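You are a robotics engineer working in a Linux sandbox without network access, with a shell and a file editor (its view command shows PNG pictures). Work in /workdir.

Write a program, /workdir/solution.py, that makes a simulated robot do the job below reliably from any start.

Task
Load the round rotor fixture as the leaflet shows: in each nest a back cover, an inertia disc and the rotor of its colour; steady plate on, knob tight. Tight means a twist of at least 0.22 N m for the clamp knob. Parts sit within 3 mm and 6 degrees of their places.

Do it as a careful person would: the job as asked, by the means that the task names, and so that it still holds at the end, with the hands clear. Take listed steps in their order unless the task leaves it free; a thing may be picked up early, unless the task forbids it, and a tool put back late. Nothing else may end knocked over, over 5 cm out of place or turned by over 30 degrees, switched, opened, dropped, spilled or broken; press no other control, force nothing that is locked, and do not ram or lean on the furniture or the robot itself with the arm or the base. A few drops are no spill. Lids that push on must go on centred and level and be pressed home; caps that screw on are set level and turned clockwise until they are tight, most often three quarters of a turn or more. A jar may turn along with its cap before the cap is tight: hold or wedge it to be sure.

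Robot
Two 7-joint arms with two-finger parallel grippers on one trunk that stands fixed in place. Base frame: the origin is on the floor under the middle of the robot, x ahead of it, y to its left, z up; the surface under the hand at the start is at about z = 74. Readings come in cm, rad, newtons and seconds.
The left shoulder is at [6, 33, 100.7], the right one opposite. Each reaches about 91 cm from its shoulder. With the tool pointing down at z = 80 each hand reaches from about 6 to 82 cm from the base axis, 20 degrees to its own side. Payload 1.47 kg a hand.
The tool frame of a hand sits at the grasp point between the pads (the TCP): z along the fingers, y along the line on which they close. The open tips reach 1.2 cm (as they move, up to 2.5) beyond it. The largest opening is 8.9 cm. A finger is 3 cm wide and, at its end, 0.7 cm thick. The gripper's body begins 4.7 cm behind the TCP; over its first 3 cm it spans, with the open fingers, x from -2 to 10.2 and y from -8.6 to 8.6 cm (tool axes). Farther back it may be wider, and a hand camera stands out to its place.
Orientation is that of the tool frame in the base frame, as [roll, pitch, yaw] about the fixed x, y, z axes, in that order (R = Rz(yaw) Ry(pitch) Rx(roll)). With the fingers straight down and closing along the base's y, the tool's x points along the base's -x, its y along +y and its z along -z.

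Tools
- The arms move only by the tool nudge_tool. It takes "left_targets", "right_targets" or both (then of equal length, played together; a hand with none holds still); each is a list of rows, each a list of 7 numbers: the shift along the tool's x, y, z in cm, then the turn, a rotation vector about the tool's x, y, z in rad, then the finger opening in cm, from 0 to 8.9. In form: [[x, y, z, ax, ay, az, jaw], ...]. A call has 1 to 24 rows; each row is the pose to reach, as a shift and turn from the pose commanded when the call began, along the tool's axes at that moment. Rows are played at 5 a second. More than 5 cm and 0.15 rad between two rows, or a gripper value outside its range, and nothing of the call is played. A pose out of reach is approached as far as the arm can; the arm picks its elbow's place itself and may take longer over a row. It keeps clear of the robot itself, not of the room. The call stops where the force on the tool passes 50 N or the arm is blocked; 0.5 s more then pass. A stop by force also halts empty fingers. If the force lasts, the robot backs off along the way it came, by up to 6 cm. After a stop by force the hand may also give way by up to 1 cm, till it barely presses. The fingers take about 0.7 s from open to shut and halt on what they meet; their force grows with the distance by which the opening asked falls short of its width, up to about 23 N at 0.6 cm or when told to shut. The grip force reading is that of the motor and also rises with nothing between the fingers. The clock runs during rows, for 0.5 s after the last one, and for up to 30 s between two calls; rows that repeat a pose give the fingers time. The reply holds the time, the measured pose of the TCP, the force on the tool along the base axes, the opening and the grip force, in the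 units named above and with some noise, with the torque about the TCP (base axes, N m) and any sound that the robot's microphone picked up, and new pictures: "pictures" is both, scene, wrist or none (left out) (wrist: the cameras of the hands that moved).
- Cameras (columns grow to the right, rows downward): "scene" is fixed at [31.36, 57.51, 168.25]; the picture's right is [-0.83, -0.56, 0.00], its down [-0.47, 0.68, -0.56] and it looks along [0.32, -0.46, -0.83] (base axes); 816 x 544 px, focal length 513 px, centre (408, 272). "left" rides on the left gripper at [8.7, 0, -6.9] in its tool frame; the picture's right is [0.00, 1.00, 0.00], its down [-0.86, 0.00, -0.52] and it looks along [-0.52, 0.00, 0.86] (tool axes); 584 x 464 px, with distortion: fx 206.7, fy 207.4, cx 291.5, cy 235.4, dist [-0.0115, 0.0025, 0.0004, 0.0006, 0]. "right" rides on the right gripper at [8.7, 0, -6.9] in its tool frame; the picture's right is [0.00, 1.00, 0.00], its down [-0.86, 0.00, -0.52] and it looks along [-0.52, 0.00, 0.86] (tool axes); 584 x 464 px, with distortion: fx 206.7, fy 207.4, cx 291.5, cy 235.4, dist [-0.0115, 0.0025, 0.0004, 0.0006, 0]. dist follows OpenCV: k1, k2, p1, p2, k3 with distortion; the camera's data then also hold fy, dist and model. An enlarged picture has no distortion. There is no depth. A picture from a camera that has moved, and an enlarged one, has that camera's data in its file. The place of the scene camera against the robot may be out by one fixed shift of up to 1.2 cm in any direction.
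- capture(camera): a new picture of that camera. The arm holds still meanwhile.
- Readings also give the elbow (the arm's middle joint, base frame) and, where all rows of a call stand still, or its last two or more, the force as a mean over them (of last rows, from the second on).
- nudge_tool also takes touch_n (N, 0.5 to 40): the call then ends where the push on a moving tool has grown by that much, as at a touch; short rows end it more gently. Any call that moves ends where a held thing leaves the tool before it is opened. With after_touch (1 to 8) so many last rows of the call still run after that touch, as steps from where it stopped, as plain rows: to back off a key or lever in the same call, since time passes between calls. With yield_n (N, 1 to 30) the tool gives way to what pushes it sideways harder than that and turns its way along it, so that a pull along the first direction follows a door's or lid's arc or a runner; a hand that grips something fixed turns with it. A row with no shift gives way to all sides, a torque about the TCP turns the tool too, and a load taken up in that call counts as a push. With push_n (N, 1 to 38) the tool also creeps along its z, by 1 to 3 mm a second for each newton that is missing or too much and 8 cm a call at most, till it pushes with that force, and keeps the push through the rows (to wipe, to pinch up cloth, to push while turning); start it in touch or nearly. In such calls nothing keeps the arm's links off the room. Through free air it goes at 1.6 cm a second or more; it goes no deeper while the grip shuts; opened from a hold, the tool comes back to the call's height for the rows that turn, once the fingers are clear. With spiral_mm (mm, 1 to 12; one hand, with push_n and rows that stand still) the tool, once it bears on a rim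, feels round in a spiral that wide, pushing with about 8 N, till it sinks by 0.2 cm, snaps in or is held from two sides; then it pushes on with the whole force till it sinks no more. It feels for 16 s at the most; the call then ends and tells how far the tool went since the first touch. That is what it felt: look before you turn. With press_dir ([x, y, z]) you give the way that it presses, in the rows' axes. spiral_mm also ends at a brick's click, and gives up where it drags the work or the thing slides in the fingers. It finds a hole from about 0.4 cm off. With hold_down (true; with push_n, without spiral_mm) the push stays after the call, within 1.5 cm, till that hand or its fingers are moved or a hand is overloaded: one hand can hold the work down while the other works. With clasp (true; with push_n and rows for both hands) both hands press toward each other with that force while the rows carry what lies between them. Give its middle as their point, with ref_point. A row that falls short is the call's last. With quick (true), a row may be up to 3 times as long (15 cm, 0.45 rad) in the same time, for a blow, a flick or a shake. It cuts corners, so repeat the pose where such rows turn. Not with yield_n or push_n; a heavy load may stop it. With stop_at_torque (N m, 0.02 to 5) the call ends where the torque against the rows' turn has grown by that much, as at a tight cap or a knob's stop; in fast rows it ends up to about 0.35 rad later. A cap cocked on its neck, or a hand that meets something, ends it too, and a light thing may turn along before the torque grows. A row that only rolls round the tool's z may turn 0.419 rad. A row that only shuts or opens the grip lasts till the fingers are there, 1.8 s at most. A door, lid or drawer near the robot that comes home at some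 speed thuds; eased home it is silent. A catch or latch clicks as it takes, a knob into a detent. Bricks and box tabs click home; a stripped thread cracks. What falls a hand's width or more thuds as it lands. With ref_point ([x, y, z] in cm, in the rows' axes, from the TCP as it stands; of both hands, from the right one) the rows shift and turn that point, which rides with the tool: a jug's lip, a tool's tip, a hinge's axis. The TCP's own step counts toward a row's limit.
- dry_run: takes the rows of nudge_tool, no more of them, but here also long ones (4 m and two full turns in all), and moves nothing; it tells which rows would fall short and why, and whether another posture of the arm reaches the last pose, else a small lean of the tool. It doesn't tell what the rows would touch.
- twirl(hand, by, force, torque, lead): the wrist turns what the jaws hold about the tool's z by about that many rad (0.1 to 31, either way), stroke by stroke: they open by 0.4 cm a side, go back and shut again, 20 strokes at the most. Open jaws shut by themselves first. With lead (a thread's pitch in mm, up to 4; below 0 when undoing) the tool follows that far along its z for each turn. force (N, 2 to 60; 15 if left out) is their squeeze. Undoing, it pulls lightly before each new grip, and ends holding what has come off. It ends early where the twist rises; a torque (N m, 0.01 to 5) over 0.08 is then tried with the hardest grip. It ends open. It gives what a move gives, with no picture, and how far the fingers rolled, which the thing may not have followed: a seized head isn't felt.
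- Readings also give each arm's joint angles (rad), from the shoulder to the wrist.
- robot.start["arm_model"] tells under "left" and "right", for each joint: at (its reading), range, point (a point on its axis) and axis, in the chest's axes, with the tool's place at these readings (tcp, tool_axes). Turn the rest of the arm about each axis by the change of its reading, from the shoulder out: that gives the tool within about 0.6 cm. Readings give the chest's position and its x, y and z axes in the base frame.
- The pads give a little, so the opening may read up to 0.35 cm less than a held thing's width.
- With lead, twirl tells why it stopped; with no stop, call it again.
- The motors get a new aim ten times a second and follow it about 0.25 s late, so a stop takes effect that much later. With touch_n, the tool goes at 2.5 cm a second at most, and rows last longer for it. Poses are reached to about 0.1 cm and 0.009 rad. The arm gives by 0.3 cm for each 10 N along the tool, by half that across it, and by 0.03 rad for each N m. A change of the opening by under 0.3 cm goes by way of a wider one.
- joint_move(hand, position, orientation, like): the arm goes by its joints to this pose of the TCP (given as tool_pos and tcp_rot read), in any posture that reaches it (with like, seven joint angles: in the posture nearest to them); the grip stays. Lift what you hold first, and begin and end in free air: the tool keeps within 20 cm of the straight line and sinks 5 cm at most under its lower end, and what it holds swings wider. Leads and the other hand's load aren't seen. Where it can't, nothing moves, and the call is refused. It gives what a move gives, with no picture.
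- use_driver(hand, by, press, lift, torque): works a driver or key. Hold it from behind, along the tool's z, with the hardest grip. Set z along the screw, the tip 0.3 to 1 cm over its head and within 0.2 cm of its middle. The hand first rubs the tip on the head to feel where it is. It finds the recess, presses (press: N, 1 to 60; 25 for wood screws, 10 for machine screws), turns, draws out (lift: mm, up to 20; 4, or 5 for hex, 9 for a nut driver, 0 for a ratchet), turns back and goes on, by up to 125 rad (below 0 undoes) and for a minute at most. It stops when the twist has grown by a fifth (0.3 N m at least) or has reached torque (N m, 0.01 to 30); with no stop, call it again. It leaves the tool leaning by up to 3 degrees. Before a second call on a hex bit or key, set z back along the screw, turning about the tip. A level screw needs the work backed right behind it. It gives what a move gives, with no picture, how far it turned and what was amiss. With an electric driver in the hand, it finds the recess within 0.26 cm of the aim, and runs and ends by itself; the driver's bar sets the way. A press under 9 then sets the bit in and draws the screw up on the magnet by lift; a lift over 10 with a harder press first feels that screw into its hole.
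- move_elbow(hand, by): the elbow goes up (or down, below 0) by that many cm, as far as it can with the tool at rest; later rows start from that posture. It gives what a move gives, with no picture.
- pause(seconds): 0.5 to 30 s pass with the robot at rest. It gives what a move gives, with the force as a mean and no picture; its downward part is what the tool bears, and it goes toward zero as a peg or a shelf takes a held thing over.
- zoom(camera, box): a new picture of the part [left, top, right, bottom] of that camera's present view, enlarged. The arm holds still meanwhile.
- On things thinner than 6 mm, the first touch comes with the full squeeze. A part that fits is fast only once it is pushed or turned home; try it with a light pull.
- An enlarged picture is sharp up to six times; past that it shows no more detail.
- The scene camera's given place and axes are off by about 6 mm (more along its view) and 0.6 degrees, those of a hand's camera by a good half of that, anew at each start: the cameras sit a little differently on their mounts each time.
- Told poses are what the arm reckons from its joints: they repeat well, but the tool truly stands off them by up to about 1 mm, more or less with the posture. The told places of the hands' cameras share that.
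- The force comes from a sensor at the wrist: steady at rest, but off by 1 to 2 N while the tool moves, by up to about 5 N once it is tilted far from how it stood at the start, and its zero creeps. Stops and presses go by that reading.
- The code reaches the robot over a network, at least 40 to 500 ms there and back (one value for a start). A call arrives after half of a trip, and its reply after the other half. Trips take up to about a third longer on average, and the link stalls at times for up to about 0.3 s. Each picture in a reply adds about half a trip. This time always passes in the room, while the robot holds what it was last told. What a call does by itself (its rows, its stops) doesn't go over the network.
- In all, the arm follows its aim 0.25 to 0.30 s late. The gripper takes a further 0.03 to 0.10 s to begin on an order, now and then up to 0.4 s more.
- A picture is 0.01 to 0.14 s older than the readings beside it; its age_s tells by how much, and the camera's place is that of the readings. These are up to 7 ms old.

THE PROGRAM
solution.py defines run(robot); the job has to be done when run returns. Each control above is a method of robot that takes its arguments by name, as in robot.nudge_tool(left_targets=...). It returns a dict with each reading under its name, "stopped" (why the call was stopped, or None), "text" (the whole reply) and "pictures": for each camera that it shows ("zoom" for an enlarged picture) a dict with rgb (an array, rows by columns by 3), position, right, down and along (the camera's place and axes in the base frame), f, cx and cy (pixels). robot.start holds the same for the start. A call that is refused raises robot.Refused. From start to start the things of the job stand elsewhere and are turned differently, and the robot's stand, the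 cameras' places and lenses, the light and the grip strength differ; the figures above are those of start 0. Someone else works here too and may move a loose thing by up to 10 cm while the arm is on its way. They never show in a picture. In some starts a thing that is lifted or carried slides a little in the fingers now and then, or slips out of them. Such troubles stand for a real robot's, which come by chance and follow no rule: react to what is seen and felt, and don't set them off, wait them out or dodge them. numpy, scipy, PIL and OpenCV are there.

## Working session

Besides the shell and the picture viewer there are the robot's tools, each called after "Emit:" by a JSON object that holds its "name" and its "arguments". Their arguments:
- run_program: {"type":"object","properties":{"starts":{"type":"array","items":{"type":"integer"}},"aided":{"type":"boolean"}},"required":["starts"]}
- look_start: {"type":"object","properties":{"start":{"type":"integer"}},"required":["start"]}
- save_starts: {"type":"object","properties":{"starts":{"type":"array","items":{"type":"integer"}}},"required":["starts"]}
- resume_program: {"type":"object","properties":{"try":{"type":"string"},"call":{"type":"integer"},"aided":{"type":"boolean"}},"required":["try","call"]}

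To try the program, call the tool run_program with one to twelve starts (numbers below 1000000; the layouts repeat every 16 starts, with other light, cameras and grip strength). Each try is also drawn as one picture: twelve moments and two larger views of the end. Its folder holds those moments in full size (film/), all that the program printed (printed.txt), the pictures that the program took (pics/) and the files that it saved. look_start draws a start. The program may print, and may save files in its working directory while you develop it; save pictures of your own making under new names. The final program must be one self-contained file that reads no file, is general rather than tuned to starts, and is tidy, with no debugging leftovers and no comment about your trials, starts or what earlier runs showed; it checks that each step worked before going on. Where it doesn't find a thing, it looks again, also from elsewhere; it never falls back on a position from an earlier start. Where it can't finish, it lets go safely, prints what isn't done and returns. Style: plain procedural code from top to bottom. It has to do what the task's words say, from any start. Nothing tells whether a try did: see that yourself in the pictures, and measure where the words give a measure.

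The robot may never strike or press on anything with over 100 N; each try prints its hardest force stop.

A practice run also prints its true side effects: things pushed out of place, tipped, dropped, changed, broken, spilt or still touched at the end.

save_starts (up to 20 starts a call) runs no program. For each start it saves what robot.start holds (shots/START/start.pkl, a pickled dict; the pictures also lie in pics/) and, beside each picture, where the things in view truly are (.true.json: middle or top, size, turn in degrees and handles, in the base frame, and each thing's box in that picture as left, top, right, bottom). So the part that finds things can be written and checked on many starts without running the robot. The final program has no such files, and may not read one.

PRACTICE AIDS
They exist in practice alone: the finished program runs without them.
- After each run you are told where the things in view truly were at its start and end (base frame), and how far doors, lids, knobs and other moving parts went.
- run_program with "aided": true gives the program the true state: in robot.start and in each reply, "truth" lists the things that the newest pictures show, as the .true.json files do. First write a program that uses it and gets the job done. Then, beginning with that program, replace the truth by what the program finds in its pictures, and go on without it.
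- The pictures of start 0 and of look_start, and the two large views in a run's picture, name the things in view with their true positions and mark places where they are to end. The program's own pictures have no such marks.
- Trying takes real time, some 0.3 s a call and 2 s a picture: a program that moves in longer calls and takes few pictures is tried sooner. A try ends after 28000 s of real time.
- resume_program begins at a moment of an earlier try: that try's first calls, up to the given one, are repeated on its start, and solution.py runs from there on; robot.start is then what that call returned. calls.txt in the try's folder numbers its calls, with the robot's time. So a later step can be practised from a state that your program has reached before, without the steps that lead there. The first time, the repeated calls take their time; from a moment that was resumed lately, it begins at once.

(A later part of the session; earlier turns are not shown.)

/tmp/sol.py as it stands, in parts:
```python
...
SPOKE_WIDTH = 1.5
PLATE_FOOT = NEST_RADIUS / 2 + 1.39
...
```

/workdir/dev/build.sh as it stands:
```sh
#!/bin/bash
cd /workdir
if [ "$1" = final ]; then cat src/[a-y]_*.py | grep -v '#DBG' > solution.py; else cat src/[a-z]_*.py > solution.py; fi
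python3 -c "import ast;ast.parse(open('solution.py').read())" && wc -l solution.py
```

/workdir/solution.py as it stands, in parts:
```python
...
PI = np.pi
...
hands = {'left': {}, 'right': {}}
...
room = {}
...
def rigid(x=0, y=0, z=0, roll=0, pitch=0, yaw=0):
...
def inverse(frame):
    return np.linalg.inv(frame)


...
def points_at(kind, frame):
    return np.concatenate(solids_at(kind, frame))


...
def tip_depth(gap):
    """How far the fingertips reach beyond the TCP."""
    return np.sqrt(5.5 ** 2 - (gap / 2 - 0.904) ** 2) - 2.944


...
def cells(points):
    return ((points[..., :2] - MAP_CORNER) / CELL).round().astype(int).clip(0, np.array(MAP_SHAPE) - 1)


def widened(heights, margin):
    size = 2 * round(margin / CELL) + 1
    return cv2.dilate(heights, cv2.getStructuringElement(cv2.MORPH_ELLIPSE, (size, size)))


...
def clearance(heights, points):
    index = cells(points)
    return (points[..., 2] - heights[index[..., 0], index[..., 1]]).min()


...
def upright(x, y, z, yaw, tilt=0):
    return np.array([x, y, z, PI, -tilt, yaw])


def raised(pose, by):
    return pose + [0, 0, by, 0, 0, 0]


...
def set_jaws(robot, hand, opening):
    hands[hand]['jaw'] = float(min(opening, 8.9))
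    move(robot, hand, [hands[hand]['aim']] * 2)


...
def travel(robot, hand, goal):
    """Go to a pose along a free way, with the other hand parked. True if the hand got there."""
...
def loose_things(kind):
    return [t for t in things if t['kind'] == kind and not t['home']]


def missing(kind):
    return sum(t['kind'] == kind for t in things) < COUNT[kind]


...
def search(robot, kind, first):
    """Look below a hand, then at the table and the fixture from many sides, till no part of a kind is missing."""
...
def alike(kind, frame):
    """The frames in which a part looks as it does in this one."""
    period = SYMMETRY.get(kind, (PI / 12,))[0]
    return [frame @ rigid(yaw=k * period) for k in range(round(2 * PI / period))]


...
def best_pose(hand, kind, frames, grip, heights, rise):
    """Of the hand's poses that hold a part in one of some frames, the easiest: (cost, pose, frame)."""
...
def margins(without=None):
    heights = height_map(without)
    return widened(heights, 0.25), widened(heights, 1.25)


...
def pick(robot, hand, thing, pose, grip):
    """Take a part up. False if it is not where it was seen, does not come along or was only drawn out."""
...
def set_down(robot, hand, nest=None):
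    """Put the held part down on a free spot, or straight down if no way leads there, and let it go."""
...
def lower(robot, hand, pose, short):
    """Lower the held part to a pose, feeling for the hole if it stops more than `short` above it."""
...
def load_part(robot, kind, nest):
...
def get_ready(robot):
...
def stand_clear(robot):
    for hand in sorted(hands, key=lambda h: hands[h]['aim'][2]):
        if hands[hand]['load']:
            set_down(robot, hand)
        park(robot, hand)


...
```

View /tmp/a.png

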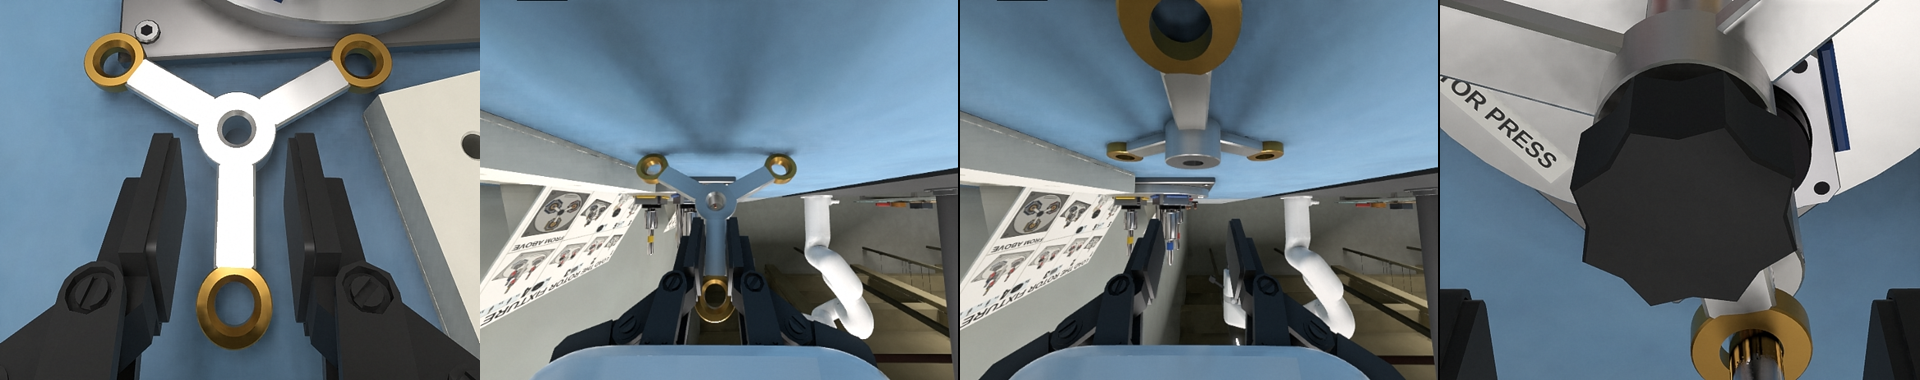

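```bash
cd /workdir && cat > dev/flips.py <<'E'

# dev only: turn the plate upside down somewhere, then let the program right it
import random
RNG = random.Random()
plain_width, plain_let_go, plain_put, plain_set_jaws, plain_examine = width, let_go, put_home, set_jaws, examine
UPSETTING = [False]
def truly(robot, tag, hand):
    t = robot.zoom(camera=hand, box=[0, 0, 584, 464]).get('truth') or []
    say('NOTE', tag, [(x['centre'], x['yaw'], x['tilt']) for x in t if 'steady' in x['name']])
def width(kind, grip):
    return SPOKE_WIDTH if UPSETTING[0] else plain_width(kind, grip)
def let_go(robot, hand):
    tipped = hands[hand]['jaw'] == 4.5
    if tipped: truly(robot, 'tipped', hand)
    plain_let_go(robot, hand)
    if tipped: truly(robot, 'lifted', hand)
def examine(robot, hand, kind, frame, without=None):
    m = plain_examine(robot, hand, kind, frame, without)
    say('NOTE examined', [(x['centre'], x['yaw'], x['tilt']) for x in TRUTH[0] or [] if 'steady' in x['name']], m and 'up %.2f' % m['frame'][2, 2])
    return m
def upset(robot):
    thing = loose_things('plate')[0]
    grip = inverse(rigid(z=0.72) @ rigid(*upright(4.2, 0, -0.5, PI, 0.96)) @ rigid(1.5, 0, -tip_depth(1.5)))
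    UPSETTING[0] = True
    try:
        heights = margins(thing)
        low = tuple(np.where(h < room['table'] + 0.05, h - 0.3, h) for h in heights)
        cost, pose, hand = min(((*best_pose(h, 'plate', alike('plate', thing['frame']), grip, low, 6)[:2], h) for h in hands), key=lambda w: w[0])
        if pose is None or not pick(robot, hand, thing, pose, grip): return False
        load = hands[hand]['load']; heights = margins()
        for _ in range(3000):
            base = rigid(RNG.uniform(34, 72), RNG.uniform(-45, 12), room['table'], yaw=RNG.uniform(0, 6.3))
            frame = base @ rigid(pitch=-1.24) @ rigid(PLATE_FOOT) @ rigid(z=0.72, roll=PI)
            flat = points_at('plate', base @ rigid(PLATE_FOOT))
            if clearance(heights[0], flat) < -0.3 or not room['top'][tuple(cells(flat).T)].all(): continue
            if clearance(widened(heights[0], 2.5), flat) > -0.3 and RNG.random() < 0.9: continue
            cost, pose, _ = best_pose(hand, 'plate', [frame], load['frame'], heights, 7)
            if cost < 3 and travel(robot, hand, raised(pose, 6.5)): break
        lower(robot, hand, pose, 1.2)
        set_jaws(robot, hand, 4.6); truly(robot, 'UPSET', hand)
        plain_let_go(robot, hand)
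        return True
    finally:
        UPSETTING[0] = False
class Righted(Exception): pass
def plain_run(robot):
    global put_home
    RNG.seed(int(abs(robot.start['left_tool_pos'][0] * 1000)))
    get_ready(robot)
    for cycle in range(CYCLES):
        say('NOTE ---- cycle', cycle)
        if missing('plate'): search(robot, 'plate', 'right')
        if not upset(robot): say('NOTE could not upset')
        if cycle < CYCLES - 1:
            def put_home(robot, hand, nest):
                set_down(robot, hand); return True
        else:
            put_home = plain_put
        load_part(robot, 'plate', 0)
    stand_clear(robot)
    print('done')
E
dev/build.sh && cat dev/flips.py >> solution.py && echo "CYCLES = 3" >> solution.py
```

```text
1642 solution.py
```

Emit:
{"name": "run_program", "arguments": {"starts": [203,204,207,211], "aided": true}}

```text
start 203: the program ran to its end; ended at 471 s after 218 calls; force stops 0; side effects: none; picture: runs/044_start203/film.png
truly, at the start (base frame, cm): small back cover middle [72.6, 22.5, 74.9], turned 7.0 degrees; small inertia disc middle [60.1, 21.1, 74.7], turned 178.0 degrees; red banded short rotor middle [61.1, -30.9, 80.8], turned -100.0 degrees; small back cover middle [50.5, 23.1, 74.9], turned -122.0 degrees; small inertia disc middle [64.9, 29.0, 74.7], turned -88.0 degrees; yellow banded short rotor middle [63.2, -19.1, 80.8], turned -100.0 degrees; small back cover middle [56.4, 38.2, 74.9], turned -78.0 degrees; small inertia disc middle [65.3, 40.2, 74.7], turned -44.0 degrees; blue banded short rotor middle [62.1, -25.0, 80.8], turned -100.0 degrees; steady plate middle [64.4, -45.1, 75.1], turned -158.0 degrees; clamp knob middle [50.5, -18.3, 75.2], turned 7.0 degrees
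truly, at the end (base frame, cm): small back cover middle [72.6, 22.5, 74.9], turned 7.0 degrees; small inertia disc middle [60.1, 21.1, 74.7], turned 178.0 degrees; red banded short rotor middle [61.1, -30.9, 80.8], turned -100.0 degrees; small back cover middle [50.5, 23.1, 74.9], turned -122.0 degrees; small inertia disc middle [64.9, 29.0, 74.7], turned -88.0 degrees; yellow banded short rotor middle [63.2, -19.1, 80.8], turned -100.0 degrees; small back cover middle [56.4, 38.2, 74.9], turned -78.0 degrees; small inertia disc middle [65.3, 40.2, 74.7], turned -44.0 degrees; blue banded short rotor middle [62.1, -25.0, 80.8], turned -100.0 degrees; steady plate middle [57.7, 1.9, 87.9], turned 30.0 degrees; clamp knob middle [50.7, -18.2, 75.2], turned 7.0 degrees
done
26 views; 6 plans; 0 presses; 0 stops; 0 not found

start 204: the program ran to its end; ended at 585 s after 251 calls; force stops 0; side effects: none; picture: runs/044_start204/film.png
truly, at the start (base frame, cm): small back cover middle [41.8, 17.5, 74.9], turned -83.0 degrees; small inertia disc middle [74.2, 12.1, 74.7], turned -173.0 degrees; red banded short rotor middle [67.4, -27.0, 80.8], turned -114.0 degrees; small back cover middle [52.7, 23.5, 74.9], turned -108.0 degrees; small inertia disc middle [62.0, 24.6, 74.7], turned -48.0 degrees; yellow banded short rotor middle [72.4, -16.1, 80.8], turned -114.0 degrees; small back cover middle [50.6, 42.8, 74.9], turned -58.0 degrees; small inertia disc middle [64.2, 34.8, 74.7], turned 124.0 degrees; blue banded short rotor middle [69.9, -21.5, 80.8], turned -114.0 degrees; steady plate middle [47.3, -23.1, 75.1], turned 63.0 degrees; clamp knob middle [65.7, -36.6, 75.2], turned 8.0 degrees
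truly, at the end (base frame, cm): small back cover middle [41.8, 17.5, 74.9], turned -83.0 degrees; small inertia disc middle [74.2, 12.1, 74.7], turned -173.0 degrees; red banded short rotor middle [67.4, -27.0, 80.8], turned -114.0 degrees; small back cover middle [52.7, 23.5, 74.9], turned -108.0 degrees; small inertia disc middle [62.0, 24.6, 74.7], turned -48.0 degrees; yellow banded short rotor middle [72.4, -16.1, 80.8], turned -114.0 degrees; small back cover middle [50.6, 42.8, 74.9], turned -58.0 degrees; small inertia disc middle [64.2, 34.8, 74.7], turned 124.0 degrees; blue banded short rotor middle [69.9, -21.5, 80.8], turned -114.0 degrees; steady plate middle [57.6, -0.9, 87.9], turned 150.0 degrees; clamp knob middle [65.7, -36.6, 75.2], turned 8.0 degrees
done
30 views; 6 plans; 0 presses; 0 stops; 0 not found

start 207: the program ran to its end; ended at 622 s after 275 calls; force stops 0; side effects: none; picture: runs/044_start207/film.png
truly, at the start (base frame, cm): small back cover middle [58.3, 20.0, 74.9], turned -76.0 degrees; small inertia disc middle [43.1, 16.0, 74.7], turned -151.0 degrees; red banded short rotor middle [71.0, -36.3, 80.8], turned -75.0 degrees; small back cover middle [70.9, 29.4, 74.9], turned -81.0 degrees; small inertia disc middle [76.0, 11.7, 74.7], turned -125.0 degrees; yellow banded short rotor middle [68.0, -24.7, 80.8], turned -75.0 degrees; small back cover middle [60.0, 39.3, 74.9], turned -157.0 degrees; small inertia disc middle [49.8, 32.6, 74.7], turned 136.0 degrees; blue banded short rotor middle [69.5, -30.5, 80.8], turned -75.0 degrees; steady plate middle [43.4, -25.4, 75.1], turned -96.0 degrees; clamp knob middle [54.9, -31.5, 75.2], turned -32.0 degrees
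truly, at the end (base frame, cm): small back cover middle [58.3, 20.0, 74.9], turned -76.0 degrees; small inertia disc middle [43.1, 16.0, 74.7], turned -151.0 degrees; red banded short rotor middle [71.0, -36.3, 80.8], turned -75.0 degrees; small back cover middle [70.9, 29.4, 74.9], turned -81.0 degrees; small inertia disc middle [76.0, 11.7, 74.7], turned -125.0 degrees; yellow banded short rotor middle [68.0, -24.7, 80.8], turned -75.0 degrees; small back cover middle [60.0, 39.3, 74.9], turned -157.0 degrees; small inertia disc middle [49.8, 32.6, 74.7], turned 136.0 degrees; blue banded short rotor middle [69.5, -30.5, 80.8], turned -75.0 degrees; steady plate middle [57.7, -3.0, 87.9], turned 30.0 degrees; clamp knob middle [54.9, -31.5, 75.2], turned -32.0 degrees
done
33 views; 8 plans; 0 presses; 0 stops; 1 not found

start 211: the program ran to its end; ended at 671 s after 273 calls; force stops 0; side effects: none; picture: runs/044_start211/film.png
truly, at the start (base frame, cm): small back cover middle [52.7, 20.4, 74.9], turned -72.0 degrees; small inertia disc middle [42.1, 5.7, 74.7], turned -45.0 degrees; red banded short rotor middle [70.1, -34.1, 80.8], turned -82.0 degrees; small back cover middle [43.2, 18.9, 74.9], turned -112.0 degrees; small inertia disc middle [63.5, 20.9, 74.7], turned -109.0 degrees; yellow banded short rotor middle [68.5, -22.2, 80.8], turned -82.0 degrees; small back cover middle [49.3, 32.2, 74.9], turned -88.0 degrees; small inertia disc middle [63.5, 39.3, 74.7], turned 121.0 degrees; blue banded short rotor middle [69.3, -28.1, 80.8], turned -82.0 degrees; steady plate middle [36.9, -12.8, 75.1], turned 145.0 degrees; clamp knob middle [48.5, -36.0, 75.2], turned 3.0 degrees
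truly, at the end (base frame, cm): small back cover middle [52.7, 20.4, 74.9], turned -72.0 degrees; small inertia disc middle [42.1, 5.7, 74.7], turned -45.0 degrees; red banded short rotor middle [70.1, -34.1, 80.8], turned -82.0 degrees; small back cover middle [43.2, 18.9, 74.9], turned -112.0 degrees; small inertia disc middle [63.5, 20.9, 74.7], turned -109.0 degrees; yellow banded short rotor middle [68.5, -22.2, 80.8], turned -82.0 degrees; small back cover middle [49.3, 32.2, 74.9], turned -88.0 degrees; small inertia disc middle [63.5, 39.3, 74.7], turned 121.0 degrees; blue banded short rotor middle [69.3, -28.1, 80.8], turned -82.0 degrees; steady plate middle [57.7, 2.0, 87.9], turned 30.0 degrees; clamp knob middle [48.5, -36.0, 75.2], turned 3.0 degrees
done
32 views; 7 plans; 0 presses; 0 stops; 1 not found
```

```bash
cd /workdir && ls && ls dev src && for d in runs/044_start*; do echo "#### $d"; grep "NOTE\|=== plan\|NOT FOUND\|STOP" $d/trace.txt | cut -c1-220; done
```

```text
dev
pics
runs
shots
show_truth.py
solution.py
src
start0
dev:
build.sh
collect.py
drops.py
ed.py
events.py
exp_drop.py
exp_reach.py
fallback_019.py
final_a.py
final_b.py
flips.py
lay.py
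lib0.py
lib1.py
lv.py
meas0.py
meas1.py
meas2.py
meas3.py
meas4.py
meas5.py
ortho.py
resume.py
resume201.py
sheet.py
src_019
src_022
src_025
src_036
src_040
state201.pkl
t_cal.py
t_common.py
t_cover.py
t_cover2.py
t_flipplan.py
t_hunt.py
t_hunt2.py
t_plan.py
t_reg.py
t_shape.py
t_shape2.py
t_shape3.py
t_state201.py
t_step.py
t_stock.py
t_stock2.py
t_stock3.py
t_survey.py
vis0.py

src:
a_head.py
b_models.py
c_vision.py
d_space.py
e_motion.py
f_find.py
g_task.py
z_debug.py
#### runs/044_start203
80 NOTE ---- cycle 0
80 NOTE could not upset
80 === plan plate 0 right [ 63.719 -43.523  77.518   3.142   0.     -0.147] direct True cost -2.1 theta 0.00
123 NOTE examined [([64.4, -45.1, 75.1], -158.0, 0)] up 1.00
143 NOTE ---- cycle 1
150 NOTE examined [([62.0, -45.7, 75.1], -180.0, 0)] up 1.00
174 NOTE UPSET [([47.4, -22.0, 75.1], 46.0, 180)]
218 NOTE examined [([47.4, -22.0, 75.1], 46.0, 180)] up -1.00
223 NOTE examined [([47.4, -22.0, 75.1], 46.0, 180)] up -1.00
223 === plan plate 0 right [ 42.811 -21.813  77.614   3.142  -0.      0.274] direct False cost 58.9 theta 3.14
229 NOTE examined [([47.4, -22.0, 75.1], 46.0, 180)] up -1.00
248 === plan plate 0 right [ 44.305 -23.957  77.728   3.137  -0.957   2.1  ] direct False cost 39.9 theta 2.18
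255 NOTE examined [([42.9, -21.4, 75.1], 30.0, 180)] up -1.00
279 NOTE tipped [([46.0, -30.6, 75.1], -180.0, 0)]
282 NOTE lifted [([46.0, -30.6, 75.1], -180.0, 0)]
282 === plan plate 0 right [ 46.002 -28.694  77.438   3.142  -0.     -0.529] direct True cost -1.2 theta 0.00
288 NOTE examined [([46.0, -30.6, 75.1], -180.0, 0)] up 1.00
307 NOTE ---- cycle 2
326 NOTE examined [([46.0, -29.6, 75.1], -180.0, 0)] up 1.00
347 NOTE UPSET [([38.0, -18.4, 75.1], -131.0, 180)]
380 NOTE examined [([38.0, -18.4, 75.1], -131.0, 180)] up -1.00
386 NOTE examined [([38.0, -18.4, 75.1], -131.0, 180)] up -1.00
386 === plan plate 0 right [ 35.723 -16.555  77.752   3.142  -0.96   -0.72 ] direct False cost 40.0 theta 2.18
407 NOTE examined [([38.0, -18.4, 75.1], -131.0, 180)] up -1.00
429 NOTE tipped [([38.0, -9.3, 75.1], 0.0, 0)]
432 NOTE lifted [([38.0, -9.3, 75.1], 0.0, 0)]
432 === plan plate 0 right [ 37.997 -11.276  77.437   3.142  -0.      0.523] direct True cost -0.5 theta 0.00
438 NOTE examined [([38.0, -9.3, 75.1], 0.0, 0)] up 1.00
#### runs/044_start204
78 NOTE ---- cycle 0
134 NOTE examined [([47.3, -23.1, 75.1], 63.0, 0)] up 1.00
158 NOTE UPSET [([39.9, 1.7, 75.1], -84.0, 180)]
201 NOTE examined [([39.9, 1.7, 75.1], -84.0, 180)] up -1.00
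206 NOTE examined [([39.9, 1.7, 75.1], -84.0, 180)] up -1.00
206 === plan plate 0 left [43.49   6.018 77.728  3.142 -0.96  -1.997] direct False cost 40.3 theta 2.18
222 NOTE examined [([39.9, 1.7, 75.1], -84.0, 180)] up -1.00
244 NOTE tipped [([34.6, 0.8, 75.1], 30.0, 0)]
247 NOTE lifted [([34.6, 0.8, 75.1], 30.0, 0)]
247 === plan plate 0 right [35.693 -0.135 77.361  3.142 -0.     1.047] direct True cost 0.1 theta 0.00
262 NOTE examined [([34.6, 0.8, 75.1], 30.0, 0)] up 1.00
284 NOTE ---- cycle 1
292 NOTE examined [([38.8, 1.5, 75.1], -30.0, 0)] up 1.00
317 NOTE UPSET [([52.1, -19.0, 75.1], -116.0, 180)]
353 NOTE examined [([52.1, -19.0, 75.1], -116.0, 180)] up -1.00
358 NOTE examined [([52.1, -19.0, 75.1], -116.0, 180)] up -1.00
358 === plan plate 0 right [ 53.914 -24.366  77.724   3.141  -0.96    1.643] direct False cost 39.4 theta 2.18
364 NOTE examined [([52.1, -19.0, 75.1], -116.0, 180)] up -1.00
389 NOTE tipped [([57.3, -26.8, 75.1], -30.0, 0)]
392 NOTE lifted [([57.3, -26.8, 75.1], -30.0, 0)]
392 === plan plate 0 right [ 56.404 -28.005  77.438   3.142  -0.      2.104] direct True cost -0.1 theta 0.00
402 NOTE examined [([57.3, -26.8, 75.1], -30.0, 0)] up 1.00
424 NOTE ---- cycle 2
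431 NOTE examined [([54.9, -29.4, 75.1], -150.0, 0)] up 1.00
456 NOTE UPSET [([43.8, -4.0, 75.1], 155.0, 180)]
498 NOTE examined [([43.8, -4.0, 75.1], 155.0, 180)] up -1.00
503 NOTE examined [([43.8, -4.0, 75.1], 155.0, 180)] up -1.00
503 === plan plate 0 right [45.755 -9.203 77.737  3.141 -0.96   2.182] direct False cost 40.3 theta 2.18
508 NOTE examined [([43.8, -4.0, 75.1], 155.0, 180)] up -1.00
534 NOTE tipped [([44.5, -20.3, 75.1], 60.0, 0)]
537 NOTE lifted [([44.5, -20.3, 75.1], 60.0, 0)]
537 === plan plate 0 right [ 45.973 -20.706  77.481   3.142  -0.     -0.531] direct True cost -0.8 theta 0.00
551 NOTE examined [([44.5, -20.3, 75.1], 60.0, 0)] up 1.00
#### runs/044_start207
83 NOTE ---- cycle 0
140 NOTE examined [([43.4, -25.4, 75.1], -96.0, 0)] up 1.00
165 NOTE UPSET [([42.6, -49.6, 75.1], 67.0, 180)]
198 NOTE examined [([42.6, -49.6, 75.1], 67.0, 180)] up -1.00
204 NOTE examined [([42.6, -49.6, 75.1], 67.0, 180)] up -1.00
204 === plan plate 0 right [ 37.614 -51.771  77.507   3.138  -0.962   0.65 ] direct False cost 38.5 theta 2.18
210 NOTE examined [([42.6, -49.6, 75.1], 67.0, 180)] up -1.00
233 NOTE tipped [([42.3, -49.4, 75.1], 150.0, 0)]
236 NOTE lifted [([42.3, -49.4, 75.1], 150.0, 0)]
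236 === plan plate 0 right [ 42.722 -47.957  77.306   3.142  -0.     -1.039] direct True cost -2.2 theta 0.00
243 NOTE examined [([42.3, -49.4, 75.1], 150.0, 0)] up 1.00
264 NOTE ---- cycle 1
272 NOTE examined [([41.1, -49.3, 75.1], 150.0, 0)] up 1.00
298 NOTE UPSET [([44.2, -24.1, 75.1], -149.0, 180)]
335 NOTE examined [([44.2, -24.1, 75.1], -149.0, 180)] up -1.00
340 NOTE examined [([44.2, -24.1, 75.1], -149.0, 180)] up -1.00
340 === plan plate 0 right [ 42.705 -21.44   77.488   3.142  -0.967  -1.022] direct False cost 39.5 theta 2.18
362 NOTE examined [([44.2, -24.1, 75.1], -149.0, 180)] up -1.00
385 NOTE tipped [([42.0, -26.8, 75.1], 180.0, 0)]
388 NOTE lifted [([42.0, -26.8, 75.1], 180.0, 0)]
388 === plan plate 0 right [ 42.05  -24.713  77.252   3.142  -0.     -0.52 ] direct True cost -1.0 theta 0.00
395   #21 pick plate NOT FOUND
395 NOTE examined [([45.0, -32.8, 75.1], -178.0, 0)] None
402 === plan plate 0 right [ 45.089 -31.137  77.426   3.142   0.     -0.484] direct True cost -1.4 theta 0.00
413 NOTE examined [([45.0, -32.8, 75.1], -178.0, 0)] up 1.00
434 NOTE ---- cycle 2
442 NOTE examined [([46.7, -33.4, 75.1], -150.0, 0)] up 1.00
468 NOTE UPSET [([39.6, 5.6, 75.1], 170.0, 180)]
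502 NOTE examined [([39.6, 5.6, 75.1], 170.0, 180)] up -1.00
507 NOTE examined [([39.6, 5.6, 75.1], 170.0, 180)] up -1.00
507 === plan plate 0 left [39.897  7.625 77.343  3.152 -0.001 -1.739] direct False cost 60.0 theta 3.14
523 NOTE examined [([39.6, 5.6, 75.1], 170.0, 180)] up -1.00
546 === plan plate 0 left [46.001 10.282 77.741  3.142 -0.955 -2.616] direct False cost 41.0 theta 2.18
553 NOTE examined [([40.6, 8.8, 75.1], -120.0, 180)] up -1.00
576 NOTE tipped [([34.7, 5.1, 75.1], 31.0, 0)]
580 NOTE lifted [([34.7, 5.1, 75.1], 31.0, 0)]
580 === plan plate 0 left [35.645  3.947 77.463  3.142 -0.    -1.058] direct True cost -0.1 theta 0.00
586 NOTE examined [([34.7, 5.1, 75.1], 31.0, 0)] up 1.00
#### runs/044_start211
85 NOTE ---- cycle 0
141 NOTE examined [([36.9, -12.8, 75.1], 145.0, 0)] up 1.00
168 NOTE UPSET [([56.7, -22.3, 75.1], 74.0, 180)]
213 NOTE examined [([56.7, -22.3, 75.1], 74.0, 180)] up -1.00
218 NOTE examined [([56.7, -22.3, 75.1], 74.0, 180)] up -1.00
218 === plan plate 0 right [ 53.986 -17.332  77.714   3.142  -0.96   -1.331] direct False cost 39.9 theta 2.18
232 NOTE joint move right [-2.019, 1.222, 2.375, 2.239, -0.754, 1.89, 0.51]
242 NOTE examined [([56.7, -22.3, 75.1], 74.0, 180)] up -1.00
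265 NOTE tipped [([55.4, -20.2, 75.1], -60.0, 0)]
268 NOTE lifted [([55.4, -20.2, 75.1], -60.0, 0)]
268 === plan plate 0 right [ 53.973 -20.639  77.495   3.142  -0.     -0.531] direct True cost -0.8 theta 0.00
275 NOTE joint move right [-2.541, 0.838, 2.506, 2.293, -0.459, 1.576, 0.14]
284   #15 pick plate NOT FOUND
284 NOTE examined [([46.1, -21.8, 75.1], -58.0, 0)] None
290 === plan plate 0 right [ 44.751 -22.613  77.463   3.142  -0.     -0.495] direct True cost -0.9 theta 0.00
304 NOTE examined [([46.1, -21.8, 75.1], -58.0, 0)] up 1.00
327 NOTE ---- cycle 1
346 NOTE examined [([45.3, -18.6, 75.1], 29.0, 0)] up 1.00
368 NOTE UPSET [([47.2, -17.7, 75.1], 52.0, 180)]
406 NOTE examined [([47.2, -17.7, 75.1], 52.0, 180)] up -1.00
411 NOTE examined [([47.2, -17.7, 75.1], 52.0, 180)] up -1.00
411 === plan plate 0 right [ 46.476 -12.117  77.711   3.142  -0.96   -1.703] direct False cost 41.6 theta 2.18
435 NOTE examined [([47.2, -17.7, 75.1], 52.0, 180)] up -1.00
457 NOTE tipped [([47.4, -20.2, 75.1], -60.0, 0)]
460 NOTE lifted [([47.4, -20.2, 75.1], -60.0, 0)]
460 === plan plate 0 right [ 45.985 -20.688  77.452   3.142  -0.     -0.526] direct True cost -0.8 theta 0.00
468 NOTE examined [([47.4, -20.2, 75.1], -60.0, 0)] up 1.00
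490 NOTE ---- cycle 2
509 NOTE examined [([45.2, -18.6, 75.1], 30.0, 0)] up 1.00
534 NOTE UPSET [([43.1, -33.8, 75.1], 172.0, 180)]
568 NOTE examined [([43.1, -33.8, 75.1], 172.0, 180)] up -1.00
573 NOTE examined [([43.1, -33.8, 75.1], 172.0, 180)] up -1.00
573 === plan plate 0 right [ 43.482 -30.908  77.712   3.142  -0.96   -1.718] direct False cost 39.4 theta 2.18
596 NOTE examined [([43.1, -33.8, 75.1], 172.0, 180)] up -1.00
621 NOTE tipped [([49.5, -22.2, 75.1], -30.0, 0)]
624 NOTE lifted [([49.5, -22.2, 75.1], -30.0, 0)]
624 === plan plate 0 right [ 48.384 -23.947  77.45    3.142  -0.     -0.002] direct True cost -1.1 theta 0.00
632 NOTE examined [([49.5, -22.2, 75.1], -30.0, 0)] up 1.00
```

```bash
cd /workdir && cat dev/build.sh && wc -l src/* && cat dev/flips.py
```

```text
#!/bin/bash
cd /workdir
if [ "$1" = final ]; then cat src/[a-y]_*.py | grep -v '#DBG' > solution.py; else cat src/[a-z]_*.py > solution.py; fi
python3 -c "import ast;ast.parse(open('solution.py').read())" && wc -l solution.py
   86 src/a_head.py
  250 src/b_models.py
  160 src/c_vision.py
  150 src/d_space.py
  142 src/e_motion.py
  277 src/f_find.py
  520 src/g_task.py
   57 src/z_debug.py
 1642 total

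# dev only: turn the plate upside down somewhere, then let the program right it
import random
RNG = random.Random()
plain_width, plain_let_go, plain_put, plain_set_jaws, plain_examine = width, let_go, put_home, set_jaws, examine
UPSETTING = [False]
def truly(robot, tag, hand):
    t = robot.zoom(camera=hand, box=[0, 0, 584, 464]).get('truth') or []
    say('NOTE', tag, [(x['centre'], x['yaw'], x['tilt']) for x in t if 'steady' in x['name']])
def width(kind, grip):
    return SPOKE_WIDTH if UPSETTING[0] else plain_width(kind, grip)
def let_go(robot, hand):
    tipped = hands[hand]['jaw'] == 4.5
    if tipped: truly(robot, 'tipped', hand)
    plain_let_go(robot, hand)
    if tipped: truly(robot, 'lifted', hand)
def examine(robot, hand, kind, frame, without=None):
    m = plain_examine(robot, hand, kind, frame, without)
    say('NOTE examined', [(x['centre'], x['yaw'], x['tilt']) for x in TRUTH[0] or [] if 'steady' in x['name']], m and 'up %.2f' % m['frame'][2, 2])
    return m
def upset(robot):
    thing = loose_things('plate')[0]
    grip = inverse(rigid(z=0.72) @ rigid(*upright(4.2, 0, -0.5, PI, 0.96)) @ rigid(1.5, 0, -tip_depth(1.5)))
    UPSETTING[0] = True
    try:
        heights = margins(thing)
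        low = tuple(np.where(h < room['table'] + 0.05, h - 0.3, h) for h in heights)
        cost, pose, hand = min(((*best_pose(h, 'plate', alike('plate', thing['frame']), grip, low, 6)[:2], h) for h in hands), key=lambda w: w[0])
        if pose is None or not pick(robot, hand, thing, pose, grip): return False
        load = hands[hand]['load']; heights = margins()
        for _ in range(3000):
            base = rigid(RNG.uniform(34, 72), RNG.uniform(-45, 12), room['table'], yaw=RNG.uniform(0, 6.3))
            frame = base @ rigid(pitch=-1.24) @ rigid(PLATE_FOOT) @ rigid(z=0.72, roll=PI)
            flat = points_at('plate', base @ rigid(PLATE_FOOT))
            if clearance(heights[0], flat) < -0.3 or not room['top'][tuple(cells(flat).T)].all(): continue
            if clearance(widened(heights[0], 2.5), flat) > -0.3 and RNG.random() < 0.9: continue
            cost, pose, _ = best_pose(hand, 'plate', [frame], load['frame'], heights, 7)
            if cost < 3 and travel(robot, hand, raised(pose, 6.5)): break
        lower(robot, hand, pose, 1.2)
        set_jaws(robot, hand, 4.6); truly(robot, 'UPSET', hand)
        plain_let_go(robot, hand)
        return True
    finally:
        UPSETTING[0] = False
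class Righted(Exception): pass
def plain_run(robot):
    global put_home
    RNG.seed(int(abs(robot.start['left_tool_pos'][0] * 1000)))
    get_ready(robot)
    for cycle in range(CYCLES):
        say('NOTE ---- cycle', cycle)
        if missing('plate'): search(robot, 'plate', 'right')
        if not upset(robot): say('NOTE could not upset')
        if cycle < CYCLES - 1:
            def put_home(robot, hand, nest):
                set_down(robot, hand); return True
        else:
            put_home = plain_put
        load_part(robot, 'plate', 0)
    stand_clear(robot)
    print('done')
```

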